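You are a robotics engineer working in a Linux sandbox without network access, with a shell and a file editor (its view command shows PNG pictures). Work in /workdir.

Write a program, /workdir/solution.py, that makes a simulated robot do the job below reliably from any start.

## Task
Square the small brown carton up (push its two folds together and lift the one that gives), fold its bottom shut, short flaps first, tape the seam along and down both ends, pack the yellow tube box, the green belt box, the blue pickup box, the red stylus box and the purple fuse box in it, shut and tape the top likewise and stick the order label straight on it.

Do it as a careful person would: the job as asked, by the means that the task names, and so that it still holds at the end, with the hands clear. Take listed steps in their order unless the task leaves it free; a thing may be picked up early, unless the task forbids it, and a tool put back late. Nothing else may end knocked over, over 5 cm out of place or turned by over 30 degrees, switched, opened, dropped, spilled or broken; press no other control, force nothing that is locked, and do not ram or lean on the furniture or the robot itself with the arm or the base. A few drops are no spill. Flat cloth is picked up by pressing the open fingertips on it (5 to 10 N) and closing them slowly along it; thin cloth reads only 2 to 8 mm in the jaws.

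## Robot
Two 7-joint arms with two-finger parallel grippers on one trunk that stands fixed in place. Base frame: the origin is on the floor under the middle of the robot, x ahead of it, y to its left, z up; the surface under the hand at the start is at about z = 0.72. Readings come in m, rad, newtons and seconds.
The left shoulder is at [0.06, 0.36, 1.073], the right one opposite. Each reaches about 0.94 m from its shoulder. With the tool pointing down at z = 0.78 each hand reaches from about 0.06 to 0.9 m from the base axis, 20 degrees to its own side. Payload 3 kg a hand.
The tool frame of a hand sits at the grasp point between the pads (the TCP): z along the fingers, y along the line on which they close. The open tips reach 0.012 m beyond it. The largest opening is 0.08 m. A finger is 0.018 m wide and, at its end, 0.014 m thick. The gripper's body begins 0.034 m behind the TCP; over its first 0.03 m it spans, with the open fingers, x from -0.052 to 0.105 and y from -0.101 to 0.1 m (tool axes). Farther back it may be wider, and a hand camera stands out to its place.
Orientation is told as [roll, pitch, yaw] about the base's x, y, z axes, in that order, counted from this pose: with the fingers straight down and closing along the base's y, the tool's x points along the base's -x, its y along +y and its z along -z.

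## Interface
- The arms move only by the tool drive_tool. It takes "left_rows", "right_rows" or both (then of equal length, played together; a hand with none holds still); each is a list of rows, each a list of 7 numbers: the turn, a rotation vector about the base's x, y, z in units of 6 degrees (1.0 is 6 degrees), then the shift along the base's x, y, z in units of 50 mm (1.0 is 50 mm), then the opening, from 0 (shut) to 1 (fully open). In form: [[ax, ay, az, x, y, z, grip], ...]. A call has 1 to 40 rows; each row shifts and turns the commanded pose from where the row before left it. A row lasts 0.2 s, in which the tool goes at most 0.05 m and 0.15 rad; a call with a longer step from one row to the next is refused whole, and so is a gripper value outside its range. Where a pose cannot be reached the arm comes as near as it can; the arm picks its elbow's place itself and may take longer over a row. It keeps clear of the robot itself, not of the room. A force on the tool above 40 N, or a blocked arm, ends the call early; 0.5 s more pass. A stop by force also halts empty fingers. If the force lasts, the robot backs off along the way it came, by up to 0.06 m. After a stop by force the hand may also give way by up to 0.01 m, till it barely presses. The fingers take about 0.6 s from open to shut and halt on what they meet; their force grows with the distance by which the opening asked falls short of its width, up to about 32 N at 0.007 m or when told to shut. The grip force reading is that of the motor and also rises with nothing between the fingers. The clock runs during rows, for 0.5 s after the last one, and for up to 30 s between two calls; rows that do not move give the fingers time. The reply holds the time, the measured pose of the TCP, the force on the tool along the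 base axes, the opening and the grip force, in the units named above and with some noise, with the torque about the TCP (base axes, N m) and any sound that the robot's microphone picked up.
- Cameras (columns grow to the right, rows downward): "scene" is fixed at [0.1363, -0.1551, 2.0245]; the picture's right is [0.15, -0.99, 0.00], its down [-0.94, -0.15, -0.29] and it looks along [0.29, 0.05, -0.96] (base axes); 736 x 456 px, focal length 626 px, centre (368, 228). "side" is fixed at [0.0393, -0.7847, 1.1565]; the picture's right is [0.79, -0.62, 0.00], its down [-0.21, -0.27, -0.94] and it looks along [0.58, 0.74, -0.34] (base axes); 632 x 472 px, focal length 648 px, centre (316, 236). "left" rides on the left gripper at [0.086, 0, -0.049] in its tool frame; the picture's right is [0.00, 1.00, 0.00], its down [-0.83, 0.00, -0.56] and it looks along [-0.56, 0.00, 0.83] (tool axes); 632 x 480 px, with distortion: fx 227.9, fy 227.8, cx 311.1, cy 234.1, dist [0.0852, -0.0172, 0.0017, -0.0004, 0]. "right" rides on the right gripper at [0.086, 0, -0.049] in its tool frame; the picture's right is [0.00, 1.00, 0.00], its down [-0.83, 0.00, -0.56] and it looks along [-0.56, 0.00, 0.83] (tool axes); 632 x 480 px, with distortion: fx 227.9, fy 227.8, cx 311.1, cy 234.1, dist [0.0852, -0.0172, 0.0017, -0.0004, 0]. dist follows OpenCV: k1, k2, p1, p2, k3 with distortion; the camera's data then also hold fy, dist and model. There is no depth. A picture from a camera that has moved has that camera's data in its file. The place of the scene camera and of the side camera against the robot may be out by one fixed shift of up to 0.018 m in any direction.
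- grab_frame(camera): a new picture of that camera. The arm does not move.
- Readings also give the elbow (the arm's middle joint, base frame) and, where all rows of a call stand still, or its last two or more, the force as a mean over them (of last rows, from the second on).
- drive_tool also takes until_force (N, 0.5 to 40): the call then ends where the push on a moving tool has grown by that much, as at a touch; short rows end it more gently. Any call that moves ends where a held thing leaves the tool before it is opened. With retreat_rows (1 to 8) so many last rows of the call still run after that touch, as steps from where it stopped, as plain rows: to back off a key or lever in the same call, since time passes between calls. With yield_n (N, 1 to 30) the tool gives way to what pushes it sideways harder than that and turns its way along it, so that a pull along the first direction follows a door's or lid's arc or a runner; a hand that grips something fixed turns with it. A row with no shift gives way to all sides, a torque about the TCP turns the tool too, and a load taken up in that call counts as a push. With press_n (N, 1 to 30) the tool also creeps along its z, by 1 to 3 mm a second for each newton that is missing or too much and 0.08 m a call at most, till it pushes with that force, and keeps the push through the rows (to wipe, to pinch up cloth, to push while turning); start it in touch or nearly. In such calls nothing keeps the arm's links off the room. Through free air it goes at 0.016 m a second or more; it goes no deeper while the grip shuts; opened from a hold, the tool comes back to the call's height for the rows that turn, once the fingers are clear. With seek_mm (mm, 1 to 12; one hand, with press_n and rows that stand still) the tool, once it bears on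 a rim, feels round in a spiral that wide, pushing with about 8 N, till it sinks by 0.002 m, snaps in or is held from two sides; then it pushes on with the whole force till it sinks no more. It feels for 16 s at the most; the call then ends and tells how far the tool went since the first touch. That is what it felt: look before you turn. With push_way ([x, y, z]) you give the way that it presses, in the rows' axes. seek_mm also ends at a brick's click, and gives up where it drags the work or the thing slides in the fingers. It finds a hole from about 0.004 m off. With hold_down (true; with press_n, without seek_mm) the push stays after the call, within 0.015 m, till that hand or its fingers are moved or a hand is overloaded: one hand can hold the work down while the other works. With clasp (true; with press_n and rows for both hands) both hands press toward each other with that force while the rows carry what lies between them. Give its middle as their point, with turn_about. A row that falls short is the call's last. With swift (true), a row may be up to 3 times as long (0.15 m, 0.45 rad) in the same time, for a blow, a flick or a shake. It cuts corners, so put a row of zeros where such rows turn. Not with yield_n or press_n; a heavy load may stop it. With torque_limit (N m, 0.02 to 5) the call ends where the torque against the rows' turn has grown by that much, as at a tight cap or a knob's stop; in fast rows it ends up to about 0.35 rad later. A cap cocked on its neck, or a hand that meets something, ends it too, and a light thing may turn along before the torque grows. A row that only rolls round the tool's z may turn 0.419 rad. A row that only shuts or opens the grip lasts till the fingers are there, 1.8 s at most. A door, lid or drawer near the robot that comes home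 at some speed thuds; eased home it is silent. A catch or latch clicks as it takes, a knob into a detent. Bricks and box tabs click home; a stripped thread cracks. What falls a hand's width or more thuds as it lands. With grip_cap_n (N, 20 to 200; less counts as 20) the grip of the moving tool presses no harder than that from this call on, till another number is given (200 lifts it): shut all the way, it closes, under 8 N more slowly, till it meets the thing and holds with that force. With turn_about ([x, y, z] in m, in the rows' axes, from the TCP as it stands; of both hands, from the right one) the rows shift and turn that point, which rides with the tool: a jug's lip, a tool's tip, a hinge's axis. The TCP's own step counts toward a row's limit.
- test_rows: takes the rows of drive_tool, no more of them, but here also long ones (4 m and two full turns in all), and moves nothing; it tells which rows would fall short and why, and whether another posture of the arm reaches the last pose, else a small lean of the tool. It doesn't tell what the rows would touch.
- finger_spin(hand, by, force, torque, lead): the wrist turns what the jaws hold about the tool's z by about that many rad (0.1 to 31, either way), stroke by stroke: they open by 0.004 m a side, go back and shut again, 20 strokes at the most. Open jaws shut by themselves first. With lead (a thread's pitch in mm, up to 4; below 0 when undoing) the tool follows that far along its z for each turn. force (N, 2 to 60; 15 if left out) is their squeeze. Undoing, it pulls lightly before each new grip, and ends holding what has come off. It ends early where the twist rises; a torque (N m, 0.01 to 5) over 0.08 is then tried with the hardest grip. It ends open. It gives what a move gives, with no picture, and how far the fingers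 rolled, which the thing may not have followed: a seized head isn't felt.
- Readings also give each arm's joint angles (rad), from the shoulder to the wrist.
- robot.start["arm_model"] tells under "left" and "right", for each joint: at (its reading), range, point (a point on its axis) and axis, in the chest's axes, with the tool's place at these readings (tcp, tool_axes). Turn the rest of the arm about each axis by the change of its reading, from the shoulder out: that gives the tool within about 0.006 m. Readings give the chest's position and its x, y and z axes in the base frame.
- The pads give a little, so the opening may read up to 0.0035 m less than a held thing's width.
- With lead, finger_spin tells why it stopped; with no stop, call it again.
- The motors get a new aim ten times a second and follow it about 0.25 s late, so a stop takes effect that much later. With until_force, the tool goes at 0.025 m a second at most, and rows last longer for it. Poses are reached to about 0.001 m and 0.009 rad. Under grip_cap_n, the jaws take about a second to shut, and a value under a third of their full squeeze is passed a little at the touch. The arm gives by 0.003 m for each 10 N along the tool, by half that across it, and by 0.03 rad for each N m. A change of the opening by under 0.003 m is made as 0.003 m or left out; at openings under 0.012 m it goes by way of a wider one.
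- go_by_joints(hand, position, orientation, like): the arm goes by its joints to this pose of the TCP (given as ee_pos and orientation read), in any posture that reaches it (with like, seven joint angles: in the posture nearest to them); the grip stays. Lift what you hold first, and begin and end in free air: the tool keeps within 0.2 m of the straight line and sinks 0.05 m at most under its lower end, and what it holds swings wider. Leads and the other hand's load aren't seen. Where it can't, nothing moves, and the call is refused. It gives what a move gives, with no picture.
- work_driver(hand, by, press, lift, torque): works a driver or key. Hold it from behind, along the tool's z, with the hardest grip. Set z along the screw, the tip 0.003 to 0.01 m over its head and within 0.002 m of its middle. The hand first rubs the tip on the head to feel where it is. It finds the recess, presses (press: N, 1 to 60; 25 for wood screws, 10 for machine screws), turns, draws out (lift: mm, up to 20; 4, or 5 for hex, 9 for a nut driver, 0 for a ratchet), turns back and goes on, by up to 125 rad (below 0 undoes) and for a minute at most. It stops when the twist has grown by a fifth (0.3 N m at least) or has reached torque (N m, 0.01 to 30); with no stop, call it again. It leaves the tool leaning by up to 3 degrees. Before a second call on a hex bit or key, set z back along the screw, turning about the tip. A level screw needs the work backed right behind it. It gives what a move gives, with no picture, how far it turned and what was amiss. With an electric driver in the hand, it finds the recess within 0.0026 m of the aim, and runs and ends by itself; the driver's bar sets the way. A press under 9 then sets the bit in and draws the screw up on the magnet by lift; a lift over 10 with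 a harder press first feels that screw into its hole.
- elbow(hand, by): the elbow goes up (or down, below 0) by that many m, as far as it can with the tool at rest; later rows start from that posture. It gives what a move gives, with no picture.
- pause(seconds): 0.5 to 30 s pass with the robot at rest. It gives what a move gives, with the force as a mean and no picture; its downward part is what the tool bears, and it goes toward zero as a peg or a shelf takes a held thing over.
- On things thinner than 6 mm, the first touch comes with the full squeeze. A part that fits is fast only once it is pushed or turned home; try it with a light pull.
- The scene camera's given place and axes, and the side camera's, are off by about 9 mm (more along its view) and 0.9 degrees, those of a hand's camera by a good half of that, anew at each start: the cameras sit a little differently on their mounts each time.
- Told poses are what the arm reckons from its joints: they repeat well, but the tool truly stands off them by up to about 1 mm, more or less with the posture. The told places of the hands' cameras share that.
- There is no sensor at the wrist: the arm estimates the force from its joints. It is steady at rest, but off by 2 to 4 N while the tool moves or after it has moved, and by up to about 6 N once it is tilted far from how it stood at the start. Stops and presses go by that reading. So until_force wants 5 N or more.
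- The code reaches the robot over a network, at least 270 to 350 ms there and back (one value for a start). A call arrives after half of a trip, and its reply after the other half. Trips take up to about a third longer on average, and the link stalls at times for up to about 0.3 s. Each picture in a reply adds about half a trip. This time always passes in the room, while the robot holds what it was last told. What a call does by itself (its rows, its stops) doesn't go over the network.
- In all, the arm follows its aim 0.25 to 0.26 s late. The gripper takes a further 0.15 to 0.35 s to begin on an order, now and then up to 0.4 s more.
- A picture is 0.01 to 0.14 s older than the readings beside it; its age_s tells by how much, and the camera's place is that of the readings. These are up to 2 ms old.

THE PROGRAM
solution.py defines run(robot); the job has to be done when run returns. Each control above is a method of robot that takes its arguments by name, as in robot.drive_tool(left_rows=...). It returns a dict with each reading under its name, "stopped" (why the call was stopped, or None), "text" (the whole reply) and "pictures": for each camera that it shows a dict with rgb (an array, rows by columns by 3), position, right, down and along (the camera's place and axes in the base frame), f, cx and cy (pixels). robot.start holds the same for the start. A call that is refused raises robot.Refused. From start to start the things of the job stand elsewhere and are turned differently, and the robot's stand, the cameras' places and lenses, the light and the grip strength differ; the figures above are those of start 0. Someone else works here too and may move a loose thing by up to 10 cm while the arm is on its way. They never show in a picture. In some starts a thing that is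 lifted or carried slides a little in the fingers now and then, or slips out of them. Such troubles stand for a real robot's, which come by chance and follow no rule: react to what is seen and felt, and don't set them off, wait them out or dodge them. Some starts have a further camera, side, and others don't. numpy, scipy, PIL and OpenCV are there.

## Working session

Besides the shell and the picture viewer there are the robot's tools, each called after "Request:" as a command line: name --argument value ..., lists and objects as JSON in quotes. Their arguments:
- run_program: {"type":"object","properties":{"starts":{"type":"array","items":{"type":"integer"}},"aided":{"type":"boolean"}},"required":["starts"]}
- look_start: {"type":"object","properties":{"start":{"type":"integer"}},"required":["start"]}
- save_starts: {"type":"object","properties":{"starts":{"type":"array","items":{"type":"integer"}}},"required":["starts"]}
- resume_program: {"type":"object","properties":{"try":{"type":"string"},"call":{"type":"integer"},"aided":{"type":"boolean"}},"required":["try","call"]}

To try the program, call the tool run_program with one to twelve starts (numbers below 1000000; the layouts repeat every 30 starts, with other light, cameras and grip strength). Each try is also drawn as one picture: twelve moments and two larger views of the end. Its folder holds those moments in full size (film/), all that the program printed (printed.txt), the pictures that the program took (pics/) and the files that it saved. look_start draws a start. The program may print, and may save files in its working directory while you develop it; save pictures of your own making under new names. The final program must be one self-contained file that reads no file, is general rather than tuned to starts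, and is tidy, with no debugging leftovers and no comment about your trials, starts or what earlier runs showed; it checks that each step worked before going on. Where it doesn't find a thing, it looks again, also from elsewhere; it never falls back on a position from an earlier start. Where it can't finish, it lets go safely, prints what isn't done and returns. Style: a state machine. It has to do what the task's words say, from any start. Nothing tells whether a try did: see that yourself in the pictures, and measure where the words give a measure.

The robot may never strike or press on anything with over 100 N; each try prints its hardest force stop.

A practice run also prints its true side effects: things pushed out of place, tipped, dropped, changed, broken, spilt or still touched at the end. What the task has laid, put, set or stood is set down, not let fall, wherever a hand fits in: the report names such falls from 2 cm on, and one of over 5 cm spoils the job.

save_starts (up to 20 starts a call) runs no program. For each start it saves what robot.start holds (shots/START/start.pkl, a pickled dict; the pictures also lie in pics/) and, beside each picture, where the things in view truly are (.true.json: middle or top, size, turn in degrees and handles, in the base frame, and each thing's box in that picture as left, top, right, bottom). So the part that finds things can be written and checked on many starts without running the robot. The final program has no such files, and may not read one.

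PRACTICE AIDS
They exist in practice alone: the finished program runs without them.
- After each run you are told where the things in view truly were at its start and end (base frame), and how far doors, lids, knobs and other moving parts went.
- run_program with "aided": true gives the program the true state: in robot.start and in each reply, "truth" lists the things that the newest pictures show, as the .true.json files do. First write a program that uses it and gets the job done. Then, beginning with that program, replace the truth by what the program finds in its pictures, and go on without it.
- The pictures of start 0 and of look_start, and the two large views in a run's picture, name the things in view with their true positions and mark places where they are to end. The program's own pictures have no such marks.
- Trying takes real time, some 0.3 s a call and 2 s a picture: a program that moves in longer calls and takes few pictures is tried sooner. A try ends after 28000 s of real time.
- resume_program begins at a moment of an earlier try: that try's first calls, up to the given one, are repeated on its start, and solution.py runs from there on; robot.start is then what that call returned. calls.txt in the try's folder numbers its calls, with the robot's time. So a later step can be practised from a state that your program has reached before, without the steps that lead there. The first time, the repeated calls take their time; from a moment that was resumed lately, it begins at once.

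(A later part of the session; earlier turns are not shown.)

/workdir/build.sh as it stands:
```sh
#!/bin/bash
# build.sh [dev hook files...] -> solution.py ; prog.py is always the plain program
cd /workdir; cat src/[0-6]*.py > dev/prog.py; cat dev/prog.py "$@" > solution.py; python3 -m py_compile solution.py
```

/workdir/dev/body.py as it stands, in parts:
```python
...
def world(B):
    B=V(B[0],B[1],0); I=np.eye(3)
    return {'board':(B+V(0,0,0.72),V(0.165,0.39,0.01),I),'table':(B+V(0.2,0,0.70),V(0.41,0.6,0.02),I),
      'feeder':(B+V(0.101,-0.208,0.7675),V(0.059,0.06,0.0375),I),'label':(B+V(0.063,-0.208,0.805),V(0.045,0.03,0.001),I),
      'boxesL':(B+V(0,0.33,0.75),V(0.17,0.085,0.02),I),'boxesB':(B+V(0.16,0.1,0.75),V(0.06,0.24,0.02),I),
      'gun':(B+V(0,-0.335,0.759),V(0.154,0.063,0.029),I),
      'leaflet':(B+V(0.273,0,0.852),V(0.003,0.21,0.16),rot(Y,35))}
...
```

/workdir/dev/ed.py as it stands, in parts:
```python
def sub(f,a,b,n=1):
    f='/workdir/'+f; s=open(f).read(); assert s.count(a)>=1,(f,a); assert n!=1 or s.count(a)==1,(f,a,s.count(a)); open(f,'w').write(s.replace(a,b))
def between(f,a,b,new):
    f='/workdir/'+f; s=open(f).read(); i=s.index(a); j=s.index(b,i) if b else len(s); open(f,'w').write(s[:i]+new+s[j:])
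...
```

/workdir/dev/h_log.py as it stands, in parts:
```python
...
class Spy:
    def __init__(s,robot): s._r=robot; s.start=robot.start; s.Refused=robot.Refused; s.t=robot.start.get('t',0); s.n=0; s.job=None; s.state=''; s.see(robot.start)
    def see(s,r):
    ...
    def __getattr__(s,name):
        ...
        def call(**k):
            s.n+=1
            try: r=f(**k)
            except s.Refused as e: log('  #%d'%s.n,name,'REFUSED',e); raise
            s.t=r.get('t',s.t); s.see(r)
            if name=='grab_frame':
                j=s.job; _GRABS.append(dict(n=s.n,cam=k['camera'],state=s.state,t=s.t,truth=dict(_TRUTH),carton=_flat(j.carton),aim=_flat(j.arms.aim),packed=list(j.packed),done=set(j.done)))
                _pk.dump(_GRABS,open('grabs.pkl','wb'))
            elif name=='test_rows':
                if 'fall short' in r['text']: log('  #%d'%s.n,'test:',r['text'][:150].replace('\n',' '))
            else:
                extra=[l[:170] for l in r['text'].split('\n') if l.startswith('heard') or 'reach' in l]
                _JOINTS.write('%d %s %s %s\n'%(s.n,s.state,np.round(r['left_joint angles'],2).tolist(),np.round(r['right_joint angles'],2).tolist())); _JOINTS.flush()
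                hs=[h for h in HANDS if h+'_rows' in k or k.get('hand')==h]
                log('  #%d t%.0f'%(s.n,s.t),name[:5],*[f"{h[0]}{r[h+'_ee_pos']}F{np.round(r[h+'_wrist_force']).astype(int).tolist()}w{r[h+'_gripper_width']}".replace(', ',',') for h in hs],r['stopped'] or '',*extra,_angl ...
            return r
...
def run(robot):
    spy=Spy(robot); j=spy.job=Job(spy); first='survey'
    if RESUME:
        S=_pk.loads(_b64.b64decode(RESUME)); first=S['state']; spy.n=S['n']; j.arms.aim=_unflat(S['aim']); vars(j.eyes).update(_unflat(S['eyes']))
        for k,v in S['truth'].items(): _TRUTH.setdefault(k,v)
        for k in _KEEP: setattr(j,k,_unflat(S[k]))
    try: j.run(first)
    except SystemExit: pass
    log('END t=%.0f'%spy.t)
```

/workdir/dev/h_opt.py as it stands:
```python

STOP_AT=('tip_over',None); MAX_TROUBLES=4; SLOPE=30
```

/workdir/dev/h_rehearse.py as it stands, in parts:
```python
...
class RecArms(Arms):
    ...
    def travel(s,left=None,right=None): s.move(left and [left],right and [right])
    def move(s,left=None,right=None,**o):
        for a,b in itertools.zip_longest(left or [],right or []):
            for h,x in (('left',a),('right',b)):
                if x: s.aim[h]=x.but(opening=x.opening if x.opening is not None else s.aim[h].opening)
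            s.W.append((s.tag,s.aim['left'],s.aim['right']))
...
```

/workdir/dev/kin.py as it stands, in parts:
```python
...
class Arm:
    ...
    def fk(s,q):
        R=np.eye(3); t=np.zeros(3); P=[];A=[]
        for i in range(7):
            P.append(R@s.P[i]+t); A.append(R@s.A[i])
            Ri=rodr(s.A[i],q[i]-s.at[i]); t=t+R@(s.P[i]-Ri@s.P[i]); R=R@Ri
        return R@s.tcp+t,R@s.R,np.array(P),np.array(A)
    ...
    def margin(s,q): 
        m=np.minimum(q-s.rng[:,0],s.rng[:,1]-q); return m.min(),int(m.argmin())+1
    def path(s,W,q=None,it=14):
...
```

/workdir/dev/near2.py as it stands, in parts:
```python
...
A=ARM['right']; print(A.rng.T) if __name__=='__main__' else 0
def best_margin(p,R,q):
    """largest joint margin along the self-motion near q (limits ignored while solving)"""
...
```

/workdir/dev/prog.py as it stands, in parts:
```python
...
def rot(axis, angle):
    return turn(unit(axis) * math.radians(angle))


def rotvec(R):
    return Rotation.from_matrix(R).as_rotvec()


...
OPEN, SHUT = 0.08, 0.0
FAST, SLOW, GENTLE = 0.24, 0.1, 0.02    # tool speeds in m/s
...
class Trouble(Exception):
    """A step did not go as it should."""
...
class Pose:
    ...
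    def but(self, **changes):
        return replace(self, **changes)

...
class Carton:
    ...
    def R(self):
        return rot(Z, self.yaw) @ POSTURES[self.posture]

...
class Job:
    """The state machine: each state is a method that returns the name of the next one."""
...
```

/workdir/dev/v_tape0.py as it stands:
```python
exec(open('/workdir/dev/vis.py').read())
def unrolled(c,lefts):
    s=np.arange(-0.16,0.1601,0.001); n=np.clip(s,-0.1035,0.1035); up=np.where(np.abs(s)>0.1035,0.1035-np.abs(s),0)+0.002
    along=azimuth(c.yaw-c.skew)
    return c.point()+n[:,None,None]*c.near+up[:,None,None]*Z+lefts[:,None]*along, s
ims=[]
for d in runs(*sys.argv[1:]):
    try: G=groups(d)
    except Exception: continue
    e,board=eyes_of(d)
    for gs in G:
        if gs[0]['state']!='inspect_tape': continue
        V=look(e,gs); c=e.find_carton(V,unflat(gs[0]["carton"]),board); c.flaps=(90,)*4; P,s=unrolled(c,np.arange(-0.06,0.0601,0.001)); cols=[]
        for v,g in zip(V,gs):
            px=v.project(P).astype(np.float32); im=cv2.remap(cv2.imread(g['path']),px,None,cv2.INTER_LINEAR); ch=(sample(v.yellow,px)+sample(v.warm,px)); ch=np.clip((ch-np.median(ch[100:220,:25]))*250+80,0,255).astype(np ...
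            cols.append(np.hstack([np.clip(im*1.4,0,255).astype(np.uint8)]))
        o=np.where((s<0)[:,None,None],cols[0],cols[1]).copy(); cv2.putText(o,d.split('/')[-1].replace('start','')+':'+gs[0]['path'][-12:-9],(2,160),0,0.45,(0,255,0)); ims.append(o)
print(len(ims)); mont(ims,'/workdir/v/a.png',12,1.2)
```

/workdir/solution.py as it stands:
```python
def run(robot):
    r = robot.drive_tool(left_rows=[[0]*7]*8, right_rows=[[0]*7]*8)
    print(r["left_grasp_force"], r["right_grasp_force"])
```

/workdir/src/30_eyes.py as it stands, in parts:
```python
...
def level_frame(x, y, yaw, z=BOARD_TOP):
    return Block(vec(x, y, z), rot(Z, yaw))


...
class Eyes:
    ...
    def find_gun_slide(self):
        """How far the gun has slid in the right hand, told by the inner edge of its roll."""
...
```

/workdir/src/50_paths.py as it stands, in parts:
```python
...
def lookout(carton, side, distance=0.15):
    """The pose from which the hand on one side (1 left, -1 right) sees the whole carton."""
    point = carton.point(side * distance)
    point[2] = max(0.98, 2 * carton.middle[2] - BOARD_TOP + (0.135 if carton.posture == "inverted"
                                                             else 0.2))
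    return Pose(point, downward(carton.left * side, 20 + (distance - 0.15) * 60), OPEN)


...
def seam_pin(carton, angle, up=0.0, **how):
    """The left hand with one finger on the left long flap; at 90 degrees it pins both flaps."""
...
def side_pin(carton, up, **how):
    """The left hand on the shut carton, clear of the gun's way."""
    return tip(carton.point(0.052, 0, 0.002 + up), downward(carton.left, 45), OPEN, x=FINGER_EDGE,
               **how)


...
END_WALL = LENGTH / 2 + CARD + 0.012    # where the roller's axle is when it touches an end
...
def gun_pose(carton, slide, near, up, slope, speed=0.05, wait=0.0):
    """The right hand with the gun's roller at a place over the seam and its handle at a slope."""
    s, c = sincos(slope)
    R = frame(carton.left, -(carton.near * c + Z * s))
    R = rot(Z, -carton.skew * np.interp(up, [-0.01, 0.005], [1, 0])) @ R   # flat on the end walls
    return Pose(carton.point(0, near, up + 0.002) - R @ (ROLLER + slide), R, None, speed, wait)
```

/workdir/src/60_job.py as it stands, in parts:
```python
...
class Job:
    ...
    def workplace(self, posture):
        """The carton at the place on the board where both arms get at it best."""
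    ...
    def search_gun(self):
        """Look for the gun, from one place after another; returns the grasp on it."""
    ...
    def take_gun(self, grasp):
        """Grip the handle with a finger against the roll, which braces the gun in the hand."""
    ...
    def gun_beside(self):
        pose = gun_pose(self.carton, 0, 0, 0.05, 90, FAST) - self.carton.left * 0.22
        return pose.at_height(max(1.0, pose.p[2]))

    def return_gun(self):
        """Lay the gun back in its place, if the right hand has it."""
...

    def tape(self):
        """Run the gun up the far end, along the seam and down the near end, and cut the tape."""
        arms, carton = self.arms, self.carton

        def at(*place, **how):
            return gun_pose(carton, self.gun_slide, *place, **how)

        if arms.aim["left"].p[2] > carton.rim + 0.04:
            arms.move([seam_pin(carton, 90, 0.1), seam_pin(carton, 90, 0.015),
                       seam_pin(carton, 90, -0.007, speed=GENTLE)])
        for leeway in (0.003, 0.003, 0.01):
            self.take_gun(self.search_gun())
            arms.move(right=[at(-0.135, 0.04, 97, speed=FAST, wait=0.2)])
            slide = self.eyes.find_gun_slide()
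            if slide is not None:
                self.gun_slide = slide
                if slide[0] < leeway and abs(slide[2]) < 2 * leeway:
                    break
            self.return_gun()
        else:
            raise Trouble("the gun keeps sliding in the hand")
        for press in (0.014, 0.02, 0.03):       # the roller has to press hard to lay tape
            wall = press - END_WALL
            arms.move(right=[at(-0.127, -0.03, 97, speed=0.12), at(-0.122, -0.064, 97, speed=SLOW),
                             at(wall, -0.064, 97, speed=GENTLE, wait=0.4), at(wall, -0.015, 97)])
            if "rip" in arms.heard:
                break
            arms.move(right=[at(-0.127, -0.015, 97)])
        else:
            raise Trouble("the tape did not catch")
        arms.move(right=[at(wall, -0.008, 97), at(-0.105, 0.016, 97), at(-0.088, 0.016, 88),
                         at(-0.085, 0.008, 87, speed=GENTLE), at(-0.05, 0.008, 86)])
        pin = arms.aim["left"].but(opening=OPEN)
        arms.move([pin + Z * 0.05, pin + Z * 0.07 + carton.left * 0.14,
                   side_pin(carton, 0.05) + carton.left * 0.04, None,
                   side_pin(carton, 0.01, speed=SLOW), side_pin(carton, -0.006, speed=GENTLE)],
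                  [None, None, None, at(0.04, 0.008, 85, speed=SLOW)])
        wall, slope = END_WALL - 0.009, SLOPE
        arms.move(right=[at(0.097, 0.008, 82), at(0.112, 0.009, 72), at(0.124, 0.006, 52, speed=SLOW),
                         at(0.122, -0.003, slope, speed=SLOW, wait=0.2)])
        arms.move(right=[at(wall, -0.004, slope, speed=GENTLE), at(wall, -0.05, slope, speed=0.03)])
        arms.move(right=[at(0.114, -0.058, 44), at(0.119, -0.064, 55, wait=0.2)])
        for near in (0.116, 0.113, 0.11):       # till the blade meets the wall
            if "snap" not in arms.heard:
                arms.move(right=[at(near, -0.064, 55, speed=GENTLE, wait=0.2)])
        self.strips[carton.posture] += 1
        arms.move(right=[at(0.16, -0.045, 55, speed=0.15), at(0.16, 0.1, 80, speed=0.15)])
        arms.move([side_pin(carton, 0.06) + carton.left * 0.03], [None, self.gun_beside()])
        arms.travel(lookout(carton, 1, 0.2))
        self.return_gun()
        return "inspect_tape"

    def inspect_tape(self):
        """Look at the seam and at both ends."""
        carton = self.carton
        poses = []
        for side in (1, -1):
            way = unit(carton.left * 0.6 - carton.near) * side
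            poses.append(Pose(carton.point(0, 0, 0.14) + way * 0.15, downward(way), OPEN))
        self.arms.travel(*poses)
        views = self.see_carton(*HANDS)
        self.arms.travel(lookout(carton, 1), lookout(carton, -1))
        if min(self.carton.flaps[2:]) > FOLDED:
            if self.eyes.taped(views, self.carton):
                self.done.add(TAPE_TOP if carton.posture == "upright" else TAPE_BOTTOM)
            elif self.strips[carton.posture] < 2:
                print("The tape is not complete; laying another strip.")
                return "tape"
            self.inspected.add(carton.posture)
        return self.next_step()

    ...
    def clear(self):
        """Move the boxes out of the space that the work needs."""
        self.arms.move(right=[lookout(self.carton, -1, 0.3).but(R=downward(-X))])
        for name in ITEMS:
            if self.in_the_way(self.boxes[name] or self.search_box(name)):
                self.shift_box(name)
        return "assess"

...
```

```bash
cd /workdir && export OMP_NUM_THREADS=1 && ./build.sh >/dev/null; cat > /tmp/n3.py <<'EOF'
import sys; sys.path.insert(0,'/workdir/dev')
from near2 import *
print(np.round(A.rng.T,2))
class J: pass
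def wp(B,posture):
    j=J(); j.board=P.level_frame(B[0],B[1],0); return P.Job.workplace(j,posture)
for B in [(.46,-.05),(.46,-.1),(.51,0),(.51,-.1),(.51,-.2),(.56,0),(.56,-.2),(.61,0),(.61,-.15),(.66,0),(.66,-.2)]:
  for posture in ('inverted','upright'):
    c=wp(B,posture); W={k:v for k,v in body.world(B).items() if k in('board','table','feeder')}; out=[]
    for gs,pry in ((34,9),(28,9),(22,9),(16,9)):
        p=P.gun_pose(c,0,P.END_WALL-0.003,-0.048,gs); R=p.R@P.rot(P.Z,0)
        R2=P.gun_pose(c,0,P.END_WALL-0.003,-0.048,gs-pry).R
        m,q=best_margin(p.p,R2,[0.2,0.1,0,2.9,1.2,1.6,-3.6]); cl=body.clear('right',p.p,R2,0.27,W,q)[0]
        end=p.p-R[:,0]*0.125
        out.append('%d: %.2f j%d cl%3.0f end(%.2f,%.2f)'%(gs,m[0],m[1],cl[0]*1000,end[0],end[1]))
    print(B,posture[:3],'%.3f %.3f %.0f'%(c.x,c.y,c.yaw),' | '.join(out))
EOF
python /tmp/n3.py; grep -n "tape" runs/066_start13/joints.txt | sed -n 1,22p | cut -d']' -f2 
```

```text
[[-2.86 -1.73 -2.86  0.1  -2.86 -0.58 -3.65]
 [ 2.86  1.73  2.86  3.04  2.86  3.12  2.08]]
(0.46, -0.05) inv 0.440 0.030 120 34: -0.34 j7 cl128 end(0.16,-0.15) | 28: -0.47 j7 cl114 end(0.14,-0.16) | 22: -0.60 j7 cl 99 end(0.12,-0.17) | 16: -0.73 j7 cl 85 end(0.11,-0.18)
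(0.46, -0.05) upr 0.406 0.030 121 34: -0.41 j7 cl 70 end(0.12,-0.16) | 28: -0.54 j7 cl 56 end(0.11,-0.17) | 22: -0.66 j7 cl 42 end(0.09,-0.18) | 16: -0.77 j7 cl 27 end(0.08,-0.18)
(0.46, -0.1) inv 0.440 -0.020 121 34: -0.36 j7 cl128 end(0.16,-0.21) | 28: -0.49 j7 cl113 end(0.14,-0.22) | 22: -0.61 j7 cl 99 end(0.13,-0.23) | 16: -0.72 j7 cl 84 end(0.12,-0.23)
(0.46, -0.1) upr 0.406 -0.020 121 34: -0.40 j7 cl 70 end(0.12,-0.21) | 28: -0.52 j7 cl 56 end(0.11,-0.22) | 22: -0.63 j7 cl 42 end(0.09,-0.23) | 16: -0.73 j7 cl 27 end(0.08,-0.23)
(0.51, 0) inv 0.468 0.040 114 34: -0.33 j7 cl138 end(0.17,-0.11) | 28: -0.48 j7 cl124 end(0.15,-0.12) | 22: -0.62 j7 cl109 end(0.13,-0.12) | 16: -0.76 j7 cl 95 end(0.12,-0.13)
(0.51, 0) upr 0.455 0.040 117 34: -0.39 j7 cl 73 end(0.16,-0.12) | 28: -0.53 j7 cl 59 end(0.14,-0.13) | 22: -0.66 j7 cl 45 end(0.13,-0.14) | 16: -0.78 j7 cl 32 end(0.12,-0.15)
(0.51, -0.1) inv 0.468 -0.020 116 34: -0.34 j7 cl137 end(0.17,-0.18) | 28: -0.48 j7 cl123 end(0.15,-0.19) | 22: -0.61 j7 cl109 end(0.14,-0.20) | 16: -0.73 j7 cl 94 end(0.13,-0.20)
(0.51, -0.1) upr 0.455 -0.020 118 34: -0.34 j7 cl 72 end(0.17,-0.19) | 28: -0.46 j7 cl 57 end(0.15,-0.20) | 22: -0.58 j7 cl 43 end(0.13,-0.21) | 16: -0.69 j7 cl 29 end(0.12,-0.22)
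(0.51, -0.2) inv 0.468 -0.120 119 34: -0.34 j7 cl134 end(0.18,-0.30) | 28: -0.46 j7 cl120 end(0.16,-0.31) | 22: -0.57 j7 cl106 end(0.15,-0.31) | 16: -0.68 j7 cl 93 end(0.14,-0.32)
(0.51, -0.2) upr 0.455 -0.120 121 34: -0.29 j7 cl 70 end(0.17,-0.31) | 28: -0.39 j7 cl 56 end(0.16,-0.32) | 22: -0.50 j7 cl 42 end(0.14,-0.33) | 16: -0.59 j7 cl 27 end(0.13,-0.33)
(0.56, 0) inv 0.512 0.020 105 34: -0.33 j7 cl146 end(0.19,-0.08) | 28: -0.48 j7 cl133 end(0.17,-0.09) | 22: -0.63 j7 cl119 end(0.16,-0.09) | 16: -0.78 j7 cl105 end(0.14,-0.10)
(0.56, 0) upr 0.505 0.020 107 34: -0.46 j7 cl 83 end(0.19,-0.09) | 28: -0.61 j7 cl 72 end(0.17,-0.10) | 22: -0.75 j7 cl 60 end(0.15,-0.10) | 16: -0.90 j7 cl 49 end(0.14,-0.11)
(0.56, -0.2) inv 0.512 -0.120 110 34: -0.34 j7 cl142 end(0.20,-0.25) | 28: -0.47 j7 cl128 end(0.18,-0.26) | 22: -0.59 j7 cl114 end(0.17,-0.26) | 16: -0.71 j7 cl100 end(0.15,-0.27)
(0.56, -0.2) upr 0.505 -0.120 111 34: -0.33 j7 cl 79 end(0.20,-0.26) | 28: -0.44 j7 cl 67 end(0.18,-0.26) | 22: -0.56 j7 cl 54 end(0.16,-0.27) | 16: -0.66 j7 cl 41 end(0.15,-0.27)
(0.61, 0) inv 0.555 0.020 96 34: -0.31 j7 cl158 end(0.22,-0.03) | 28: -0.45 j7 cl147 end(0.20,-0.04) | 22: -0.58 j7 cl136 end(0.19,-0.04) | 16: -0.71 j7 cl123 end(0.17,-0.04)
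(0.61, 0) upr 0.555 0.020 96 34: -0.36 j7 cl100 end(0.22,-0.03) | 28: -0.49 j7 cl 92 end(0.20,-0.04) | 22: -0.62 j7 cl 83 end(0.19,-0.04) | 16: -0.74 j7 cl 75 end(0.17,-0.04)
(0.61, -0.15) inv 0.555 -0.070 99 34: -0.33 j7 cl155 end(0.22,-0.14) | 28: -0.48 j7 cl143 end(0.21,-0.14) | 22: -0.63 j7 cl132 end(0.19,-0.14) | 16: -0.78 j7 cl119 end(0.18,-0.15)
(0.61, -0.15) upr 0.555 -0.070 99 34: -0.45 j7 cl 95 end(0.22,-0.14) | 28: -0.60 j7 cl 86 end(0.21,-0.14) | 22: -0.74 j7 cl 77 end(0.19,-0.14) | 16: -0.93 j7 cl 68 end(0.18,-0.15)
(0.66, 0) inv 0.605 0.020 88 34: -0.26 j7 cl168 end(0.27,0.02) | 28: -0.39 j7 cl158 end(0.25,0.02) | 22: -0.51 j7 cl147 end(0.23,0.02) | 16: -0.63 j7 cl135 end(0.22,0.02)
(0.66, 0) upr 0.605 0.020 88 34: -0.26 j7 cl111 end(0.27,0.02) | 28: -0.38 j7 cl109 end(0.25,0.02) | 22: -0.50 j7 cl102 end(0.23,0.02) | 16: -0.62 j7 cl 95 end(0.22,0.02)
(0.66, -0.2) inv 0.605 -0.120 91 34: -0.31 j7 cl164 end(0.27,-0.14) | 28: -0.46 j7 cl154 end(0.25,-0.14) | 22: -0.61 j7 cl144 end(0.23,-0.14) | 16: -0.76 j7 cl132 end(0.22,-0.14)
(0.66, -0.2) upr 0.605 -0.120 91 34: -0.42 j7 cl110 end(0.27,-0.14) | 28: -0.57 j7 cl103 end(0.25,-0.14) | 22: -0.71 j7 cl 96 end(0.23,-0.14) | 16: -0.89 j7 cl 88 end(0.22,-0.14)
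 [0.15, 0.09, -0.23, 2.31, 0.02, 0.75, -0.1
 [0.1, 0.61, -0.19, 2.08, 0.25, 0.48, -0.27
 [-0.71, 0.41, 0.6, 1.92, 1.2, 1.67, -2.24
 [-0.2, 0.84, 0.65, 1.35, 1.21, 1.25, -1.92
 [-0.26, 0.81, 0.67, 1.56, 1.27, 1.19, -2.12
 [-0.41, 0.56, 0.77, 1.89, 1.37, 1.24, -2.37
 [-0.54, 0.29, 0.84, 2.22, 1.52, 1.34, -2.5
 [-0.89, -0.65, 1.3, 2.96, 2.04, 2.04, -3.62
 [-1.18, -0.83, 1.69, 2.91, 2.25, 2.23, -3.64
 [-1.24, -0.74, 1.61, 2.79, 2.14, 2.14, -3.16
 [-1.24, -0.74, 1.61, 2.79, 2.14, 2.14, -3.16
 [-1.25, -0.74, 1.61, 2.78, 2.13, 2.14, -3.15
 [-1.27, -0.74, 1.62, 2.77, 2.13, 2.14, -3.15
 [-0.9, -0.77, 1.02, 2.66, 2.01, 2.08, -2.32
 [-2.38, -0.68, 1.98, 1.91, 1.77, 2.31, -2.3
 [-2.37, -0.68, 1.97, 1.91, 1.77, 2.3, -2.29
 [-2.03, -1.2, 1.7, 2.01, 1.28, 1.3, -0.83
 [-2.0, -1.13, 1.56, 1.97, 1.16, 1.41, -0.8
 [-0.13, -0.01, 0.09, 2.13, 0.0, 1.02, -0.04
 [0.29, -0.25, 0.29, 2.46, 0.08, 0.92, -0.17
 [0.29, -0.03, -0.03, 2.08, 0.4, 1.09, -1.65
```

```bash
cd /workdir && export OMP_NUM_THREADS=1 && cat > /tmp/n4.py <<'EOF'
import sys; sys.path.insert(0,'/workdir/dev')
from near2 import *
class J: pass
def wp(B,posture):
    j=J(); j.board=P.level_frame(B[0],B[1],0); return P.Job.workplace(j,posture)
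def manifold(p,R,q,n=26):
    def solve(q):
        for _ in range(40):
            pc,Rc,Pp,Ax=A.fk(q); e=np.r_[p-pc,0.3*rotvec(R@Rc.T)]; J=np.vstack([np.cross(Ax,pc-Pp).T,0.3*Ax.T])
            if np.abs(e).max()<2e-5: break
            d=J.T@np.linalg.solve(J@J.T+1e-4*np.eye(6),e); q=q+d*min(1,0.3/np.abs(d).max())
        return q,np.linalg.svd(J)[2][-1],Pp[3]
    q,N,el=solve(np.array(q,float)); out=[(q,el)]
    for sg in (1,-1):
        qq,NN=q,N*sg
        for _ in range(n):
            qq,N2,el=solve(qq+NN*0.12); NN=N2*np.sign(N2@NN)
            out.append((qq,el)) if sg>0 else out.insert(0,(qq,el))
    return out
if __name__=='__main__':
  for B in [(.46,-.05),(.51,0),(.51,-.2),(.56,0),(.61,-.1),(.66,0),(.66,-.2)]:
    for posture in ('inverted','upright'):
      c=wp(B,posture); o=[]
      for hs in (30,20,10):
        p=P.gun_pose(c,0,P.END_WALL-0.003,-0.045,hs+8); R2=P.gun_pose(c,0,0,-0.045,hs).R
        M=manifold(p.p,R2,[-1.18,-0.83,1.69,2.91,2.25,2.23,-3.64]); m,q,el=max(((A.margin(q),q,el) for q,el in M),key=lambda t:t[0][0])
        ok=[el[2] for q,el in M if A.margin(q)[0]>0.01]
        o.append('%d: %.2f j%d elz %s'%(hs,m[0],m[1],'%.2f-%.2f'%(min(ok),max(ok)) if ok else '-'))
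      print(B,posture[:3],' | '.join(o),np.round(q,1),np.round(el,2))
EOF
python /tmp/n4.py
```

```text
(0.46, -0.05) inv 30: 0.11 j6 elz 1.05-1.11 | 20: 0.05 j6 elz 1.04-1.05 | 10: -0.02 j7 elz - [-1.1 -1.6  2.   3.   2.9  3.1 -3.7] [-0.   -0.04  1.03]
(0.46, -0.05) upr 30: 0.11 j4 elz 1.03-1.05 | 20: -0.02 j7 elz - | 10: -0.15 j7 elz - [-1.1 -1.6  2.3  3.   3.   3.  -3.8] [-0.03 -0.05  1.01]
(0.51, 0) inv 30: 0.13 j4 elz 1.10-1.19 | 20: 0.07 j4 elz 1.09-1.12 | 10: -0.02 j7 elz - [-1.1 -1.4  2.   3.   2.8  2.8 -3.7] [-0.03 -0.05  1.08]
(0.51, 0) upr 30: 0.18 j4 elz 1.06-1.10 | 20: 0.01 j5 elz 1.05-1.05 | 10: -0.13 j7 elz - [-1.2 -1.5  2.2  2.9  2.9  2.9 -3.8] [-0.01 -0.04  1.03]
(0.51, -0.2) inv 30: -0.27 j7 elz - | 20: -0.51 j7 elz - | 10: -0.75 j7 elz - [-3.5 -0.2  3.1  2.8  0.8  1.7 -4.4] [ 0.18 -0.4   1.37]
(0.51, -0.2) upr 30: -0.42 j7 elz - | 20: -0.63 j1 elz - | 10: -0.82 j7 elz - [-3.6 -0.4  3.3  2.7  0.7  1.5 -4.5] [ 0.24 -0.44  1.33]
(0.56, 0) inv 30: 0.14 j4 elz 1.12-1.27 | 20: 0.07 j4 elz 1.13-1.17 | 10: -0.03 j7 elz - [-1.  -1.3  1.9  3.   2.8  2.6 -3.7] [-0.03 -0.05  1.13]
(0.56, 0) upr 30: 0.18 j4 elz 1.11-1.17 | 20: 0.02 j5 elz 1.10-1.11 | 10: -0.12 j7 elz - [-1.2 -1.4  2.2  2.9  2.9  2.7 -3.8] [-0.   -0.04  1.08]
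(0.61, -0.1) inv 30: 0.15 j4 elz 1.14-1.30 | 20: 0.08 j4 elz 1.15-1.20 | 10: -0.04 j7 elz - [-1.1 -1.2  1.9  3.   2.8  2.5 -3.7] [-0.01 -0.05  1.15]
(0.61, -0.1) upr 30: 0.17 j5 elz 1.14-1.20 | 20: 0.03 j7 elz 1.14-1.14 | 10: -0.11 j5 elz - [-1.2 -1.3  2.2  2.9  3.   2.6 -3.7] [ 0.02 -0.04  1.11]
(0.66, 0) inv 30: 0.23 j5 elz 1.20-1.34 | 20: 0.09 j7 elz 1.23-1.27 | 10: -0.05 j7 elz - [-1.  -1.   1.9  2.8  2.9  2.  -3.7] [-0.03 -0.08  1.22]
(0.66, 0) upr 30: 0.16 j7 elz 1.20-1.27 | 20: 0.02 j5 elz 1.21-1.21 | 10: -0.14 j5 elz - [-1.2 -1.1  2.1  2.7  3.   2.1 -3.8] [ 0.01 -0.06  1.18]
(0.66, -0.2) inv 30: 0.17 j4 elz 1.11-1.24 | 20: 0.11 j4 elz 1.11-1.15 | 10: -0.01 j5 elz - [-1.4 -1.4  2.   3.   2.9  2.7 -3.6] [ 0.07 -0.03  1.1 ]
(0.66, -0.2) upr 30: 0.19 j7 elz 1.10-1.17 | 20: 0.05 j7 elz 1.10-1.10 | 10: -0.10 j5 elz - [-1.5 -1.4  2.2  2.9  3.   2.7 -3.7] [ 0.1  -0.04  1.07]
```

```bash
cd /workdir && export OMP_NUM_THREADS=1 && sed -e 's/np.arange(-0.16,0.1601,0.001)/np.arange(-0.19,0.1901,0.001)/' -e 's/ims,.\/workdir\/v\/a.png.,12,1.2/ims,"\/workdir\/v\/a.png",8,1.7/' -e 's/im\*1.4/im*1.9/' dev/v_tape0.py > dev/v_tape.py && ./build.sh dev/h_log.py dev/h_cmp.py dev/h_opt.py >/dev/null; python dev/v_tape.py 064_start11 064_start14 064_start23 064_start13; ls start0/pics; python - <<'EOF'
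import cv2,glob
f=sorted(glob.glob('/workdir/runs/064_start13/pics/*'))
print(f[:8])
EOF
```

```text
8
000_left.json
000_left.png
000_right.json
000_right.png
000_scene.json
000_scene.png
000_side.json
000_side.png
['/workdir/runs/064_start13/pics/000_left.json', '/workdir/runs/064_start13/pics/000_left.png', '/workdir/runs/064_start13/pics/000_right.json', '/workdir/runs/064_start13/pics/000_right.png', '/workdir/runs/064_start13/pics/000_scene.json', '/workdir/runs/064_start13/pics/000_scene.png', '/workdir/runs/064_start13/pics/000_side.json', '/workdir/runs/064_start13/pics/000_side.png']
```

View /workdir/v/a.png

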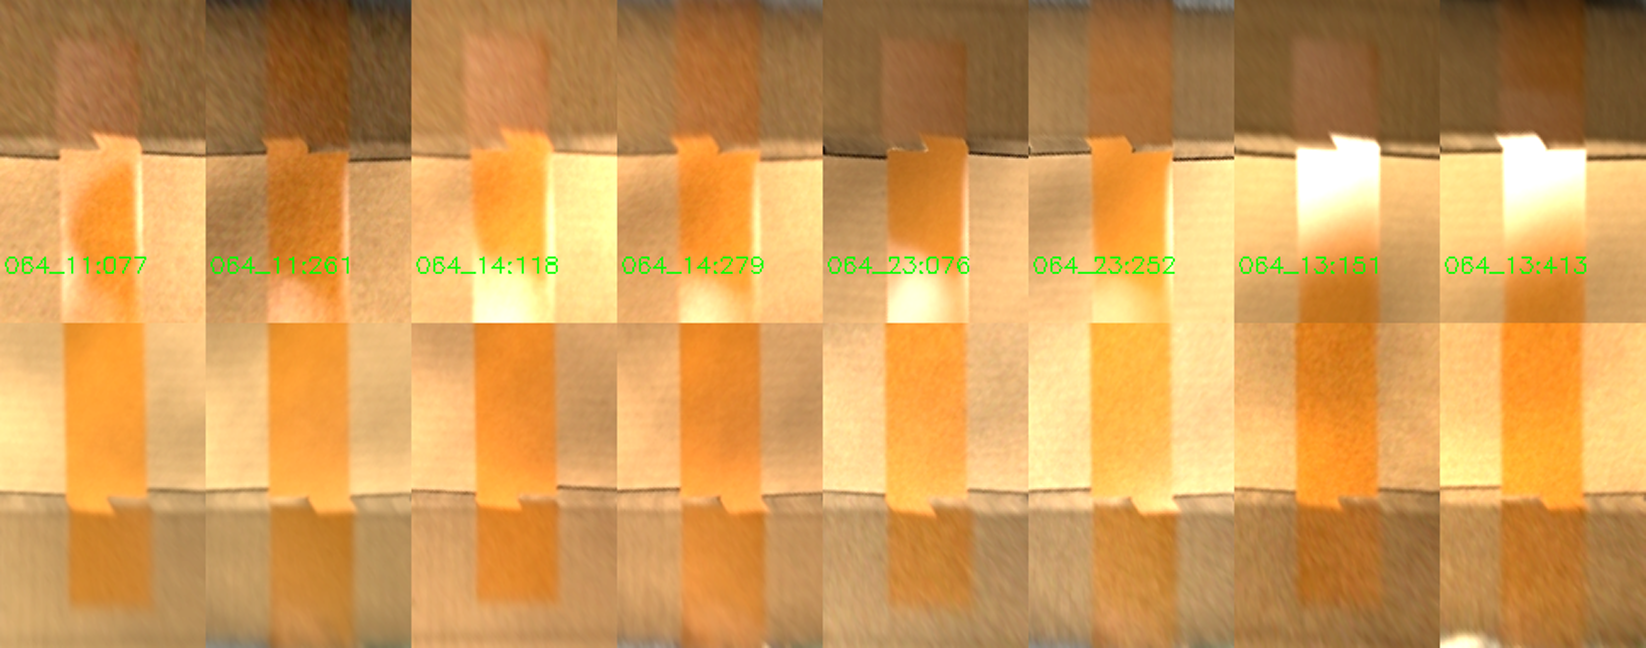

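```bash
cd /workdir && python - <<'EOF'
exec(open('dev/ed.py').read())
between(J,'    def tape(self):','    def inspect_tape(self):','''    def tape(self):
        """Run the gun up the far end, along the seam and down the near end, and cut the tape.

        On the ends the roller's push pries the jaws apart. It only stays hard enough to lay tape
        if the hand presses ever deeper during the stroke.
        """
        arms, carton = self.arms, self.carton

        def at(*place, **how):
            return gun_pose(carton, self.gun_slide, *place, **how)

        if arms.aim["left"].p[2] > carton.rim + 0.04:
            arms.move([seam_pin(carton, 90, 0.1), seam_pin(carton, 90, 0.015),
                       seam_pin(carton, 90, -0.007, speed=GENTLE)])
        for leeway in (0.003, 0.003, 0.01, 0.01):
            self.take_gun(self.search_gun())
            arms.move(right=[at(-0.135, 0.04, 97, speed=FAST, wait=0.2)])
            slide = self.eyes.find_gun_slide()
            if slide is not None and slide[0] < leeway and abs(slide[2]) < 2 * leeway:
                self.gun_slide = slide
                arms.move(right=[at(-0.127, -0.03, 97, speed=0.12), at(-0.12, -0.064, 97, speed=SLOW),
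                                 at(0.008 - END_WALL, -0.064, 97, speed=0.03),
                                 at(0.026 - END_WALL, -0.006, 97, speed=0.06), at(-0.105, 0.018, 97)])
                if "rip" in arms.heard:
                    break
            self.return_gun()
        else:
            raise Trouble("the tape does not catch")
        arms.move(right=[at(-0.088, 0.018, 88), at(-0.085, 0.009, 87, speed=GENTLE),
                         at(-0.05, 0.009, 86)])
        pin = arms.aim["left"].but(opening=OPEN)
        arms.move([pin + Z * 0.05, pin + Z * 0.07 + carton.left * 0.14,
                   side_pin(carton, 0.05) + carton.left * 0.04, None,
                   side_pin(carton, 0.01, speed=SLOW), side_pin(carton, -0.006, speed=GENTLE)],
                  [None, None, None, at(0.04, 0.0085, 85, speed=SLOW)])
        arms.move(right=[at(0.097, 0.008, 82), at(0.112, 0.009, 72), at(0.124, 0.006, 52, speed=SLOW),
                         at(0.122, -0.003, 30, speed=SLOW, wait=0.2)])
        arms.move(right=[at(END_WALL - 0.006, -0.004, 30, speed=0.03),
                         at(END_WALL - 0.023, -0.046, 30, speed=0.06), at(0.112, -0.046, 40),
                         at(0.122, -0.05, 55)])
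        self.strips[carton.posture] += 1
        arms.move(right=[at(0.16, -0.035, 55, speed=0.15), at(0.16, 0.1, 80, speed=0.15)])
        arms.move([side_pin(carton, 0.06) + carton.left * 0.03], [None, self.gun_beside()])
        arms.travel(lookout(carton, 1, 0.2))
        self.return_gun()
        return "inspect_tape"

''')
sub(J,'self.strips[carton.posture] < 2','self.strips[carton.posture] < 3')
EOF
cat dev/ed.py; sed -n '/def tape/,/def inspect_tape/p' src/60_job.py | head -5; sed -n '/return "inspect_tape"/,+4p' src/60_job.py | tail -6
cat > dev/h_opt.py <<'EOF'

STOP_AT=('tip_over',None); MAX_TROUBLES=4
EOF
sed -i "s/log('END t=%.0f'%spy.t)/log('END t=%.0f grip %s'%(spy.t,spy.grip))/; s/s.job=None; s.state=''/s.job=None; s.state=''; s.grip=0/; s/s.t=r.get('t',s.t); s.see(r)/s.t=r.get('t',s.t); s.see(r); s.grip=max(s.grip,r.get('right_grasp_force',0))/" dev/h_log.py
./build.sh dev/h_log.py dev/h_cmp.py dev/h_opt.py; cat dev/h_rehearse.py | head -60
```

```text
def sub(f,a,b,n=1):
    f='/workdir/'+f; s=open(f).read(); assert s.count(a)>=1,(f,a); assert n!=1 or s.count(a)==1,(f,a,s.count(a)); open(f,'w').write(s.replace(a,b))
def between(f,a,b,new):
    f='/workdir/'+f; s=open(f).read(); i=s.index(a); j=s.index(b,i) if b else len(s); open(f,'w').write(s[:i]+new+s[j:])
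E,J,P,A,T,G='src/30_eyes.py','src/60_job.py','src/50_paths.py','src/10_arms.py','src/20_things.py','src/40_grasps.py'
    def tape(self):
        """Run the gun up the far end, along the seam and down the near end, and cut the tape.

        On the ends the roller's push pries the jaws apart. It only stays hard enough to lay tape
        if the hand presses ever deeper during the stroke.
        if upright and len(self.packed) < len(ITEMS):
        return "inspect_tape"

    def inspect_tape(self):
        """Look at the seam and at both ends."""
        carton = self.carton

# ---- dev: rehearsal with test_rows
class RecArms(Arms):
    def __init__(s):
        s.aim={'left':Pose(vec(0.44,0.14,1.06),downward(-X),0.08),'right':Pose(vec(0.44,-0.32,1.06),downward(-X),0.08)}; s.W=[]; s.tag=''
    def width(s,h): return 0.0032 if h=='left' else 0.022
    def settle(s,*h): pass
    def unwind(s,h,pose,like=None): s.move(**{h:[pose]})
    heard='rip'
    def travel(s,left=None,right=None): s.move(left and [left],right and [right])
    def move(s,left=None,right=None,**o):
        for a,b in itertools.zip_longest(left or [],right or []):
            for h,x in (('left',a),('right',b)):
                if x: s.aim[h]=x.but(opening=x.opening if x.opening is not None else s.aim[h].opening)
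            s.W.append((s.tag,s.aim['left'],s.aim['right']))
class FakeEyes:
    def look(s,*c): return []
    def find_carton(s,v,e,b): return e
    def find_gun(s,v,b): return Block(b.point(0.038,-0.319,0.044),np.eye(3))
    def find_label(s,v,b): return Block(b.point(0.063,-0.208,0.075),np.eye(3))
    def taped(s,*a): return True
    def labelled(s,*a): return True
def record(B,dx,dy,phi):
    j=Job.__new__(Job); j.arms=RecArms(); j.eyes=FakeEyes(); j.board=Block(vec(*B,0.73),np.eye(3)); j.boxes={}; j.packed=[]; j.done=set(); j.gun_home=None
    j.workplace=lambda po: Carton(po,B[0]+dx,B[1]+dy,phi)
    j.carton=Carton('lying',B[0]-0.025,B[1]+0.016,0,5)
    def do(*names):
        for n in names: j.arms.tag=n+('T' if j.carton.posture=='upright' else ''); getattr(j,n)()
    do('assess','stand','assess','fold_short','assess','fold_long','tape','inspect_tape','tip_over','set_upright','assess','spread','assess')
    j.arms.tag='pack'; j.arms.move(right=[lookout(j.carton,-1,0.25)])
    for it in list(ITEMS.values())[1:4]:
        r=packing_reach(it); p=Pose(j.carton.point(it.left,r),downward(j.carton.near*-np.sign(r)))
        j.arms.move([Pose(vec(B[0],B[1]+0.3,0.95),downward(Y)),p.at_height(0.94),p.at_height(0.787),p.at_height(0.96)])
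    j.packed=list(ITEMS)
    do('assess','fold_short','assess','fold_long','tape','inspect_tape','label','inspect_label')
    return j.arms.W
def rehearse(robot,arms,W,tags):
    ks=[k for k,w in enumerate(W) if w[0] in tags]; k0=ks[0]
    pts=[(k-k0,W[k][1],W[k][2]) for k in [k0-1]+ks]
    if tags[0].startswith('tape'): pts=[(-2,W[k0-1][1]+Z*0.1,W[k0-1][2])]+pts[:38]
    for tol in (0.001,0.01,0.02,0.03,0.045,0.06):
        now=dict(arms.aim); rows={h:[] for h in HANDS}; lab=[]
        for n,(k,*g) in enumerate(pts):
            legs={h:Leg(h,now[h],x) for h,x in zip(HANDS,g)}
            size=max(np.linalg.norm(l.shift)+0.15*np.linalg.norm(l.swing+l.rest) for l in legs.values())
            if size<tol: continue
            c=2 if any(l.swing.any() for l in legs.values()) else 1
            for h,l in legs.items(): rows[h]+=l.rows(c,0); now[h]=l.goal
            lab+=[k]*c
        if len(lab)<=40: break
    try: t=robot.test_rows(left_rows=rows['left'],right_rows=rows['right'])['text']
    except robot.Refused as e: return 'REFUSED '+str(e)[:100]
    if 'fall short' not in t: return None
    import re
    t=re.sub(r'; no clear posture[^)]*|; another posture[^)]*| \(1 is at the shoulder\)| hand would fall short','',t.replace('\n',' '))
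    t=re.sub(r'row ((\d+, )*\d+)',lambda m:'@'+','.join(str(lab[int(x)-1]) for x in m.group(1).split(', ')),t)
    return t[:260]
def run(robot):
    import time
    j=Job(robot); arms=j.arms; F=open('log.txt','w')
```

Request:
run_program --starts '[1]' --aided true

```text
start 1: the program ran to its end; ended at 218 s after 63 calls; force stops 1, the hardest at 40 N; side effects: none; picture: runs/068_start1/film.png
truly, at the start (base frame, m): small brown carton middle [0.635, 0.118, 0.732], turned -90.0 degrees; yellow tube box middle [0.857, 0.286, 0.742], turned 63.0 degrees; small brown carton inside top [0.598, 0.117, 0.801], turned -90.0 degrees; green belt box middle [0.705, 0.305, 0.741], turned -90.0 degrees; blue pickup box middle [0.538, 0.398, 0.745], turned 97.0 degrees; red stylus box middle [0.62, 0.27, 0.743], turned -90.0 degrees; purple fuse box middle [0.562, 0.3, 0.741], turned -116.0 degrees; order label middle [0.723, -0.208, 0.805], turned -90.0 degrees; small brown carton back bottom flap middle [0.557, -0.017, 0.74], turned to 0.0 degrees (shut 90.0, open 0.0); small brown carton right bottom flap middle [0.561, -0.05, 0.734], turned to -0.0 degrees (shut 90.0, open 0.0); small brown carton back wall middle [0.635, -0.017, 0.74], turned to 178.0 degrees (shut 90.0, open 0.0); small brown carton front bottom flap middle [0.557, 0.118, 0.732], turned to 0.0 degrees (shut 90.0, open 0.0); small brown carton left bottom flap middle [0.561, 0.15, 0.738], turned to 0.0 degrees (shut 90.0, open 0.0); packing job board middle [0.66, 0.0, 0.725], turned -90.0 degrees; small brown carton back top flap middle [0.713, -0.017, 0.74], turned to 0.0 degrees (shut 90.0, open 0.0); small brown carton left wall middle [0.635, 0.15, 0.738],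 turned to 2.0 degrees (shut 90.0, open 0.0)
truly, at the end (base frame, m): small brown carton middle [0.608, -0.047, 0.841], turned 2.0 degrees; yellow tube box middle [0.857, 0.286, 0.742], turned 64.0 degrees; small brown carton inside top [0.606, 0.022, 0.879], turned 2.0 degrees; green belt box middle [0.705, 0.305, 0.741], turned -90.0 degrees; blue pickup box middle [0.538, 0.399, 0.745], turned 96.0 degrees; red stylus box middle [0.62, 0.27, 0.743], turned -90.0 degrees; purple fuse box middle [0.562, 0.3, 0.741], turned -116.0 degrees; order label middle [0.723, -0.208, 0.805], turned -90.0 degrees; red tape gun middle [0.658, -0.335, 0.759], turned -180.0 degrees; small brown carton back bottom flap middle [0.611, 0.057, 0.884], turned to 90.3 degrees (shut 90.0, open 0.0); label feeder middle [0.761, -0.208, 0.767], turned -90.0 degrees; small brown carton back wall middle [0.61, 0.092, 0.841], turned to 92.9 degrees (shut 90.0, open 0.0); small brown carton left bottom flap middle [0.542, 0.019, 0.881], turned to 90.0 degrees (shut 90.0, open 0.0); small brown carton right bottom flap middle [0.676, 0.026, 0.881], turned to 90.0 degrees (shut 90.0, open 0.0); small brown carton front bottom flap middle [0.607, -0.013, 0.884], turned to 90.3 degrees (shut 90.0, open 0.0); small brown carton left wall middle [0.507, 0.02, 0.841], turned to 87.1 degrees (shut 90.0, open 0.0)
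truly, parts that move: small brown carton back bottom flap turns from 90 (shut) to 0 (open) degrees: 0 at the start, -1.5 to 90.3 on the way, 90.3 at the end; small brown carton right bottom flap turns from 90 (shut) to 0 (open) degrees: -0 at the start, -0 to 90.1 on the way, 90 at the end; small brown carton back wall turns from 90 (shut) to 0 (open) degrees: 178 at the start, 79.2 to 178 on the way, 92.9 at the end; small brown carton front bottom flap turns from 90 (shut) to 0 (open) degrees: 0 at the start, -0.2 to 90.4 on the way, 90.3 at the end; small brown carton left bottom flap turns from 90 (shut) to 0 (open) degrees: 0 at the start, 0 to 90 on the way, 90 at the end; small brown carton back top flap turns from 90 (shut) to 0 (open) degrees: 0 at the start, 0 to 2.1 on the way, 0.2 at the end; small brown carton left wall turns from 90 (shut) to 0 (open) degrees: 2 at the start, 2 to 100.8 on the way, 87.1 at the end; small brown carton left top flap turns from 90 (shut) to 0 (open) degrees: 0 at the start, 0 to 0.1 on the way, 0.1 at the end
In 'square': stopped in row 27 (right hand): the force on the tool passed its limit at 40 N (the readings are from after the stop); the commanded pose is now the measured one
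```

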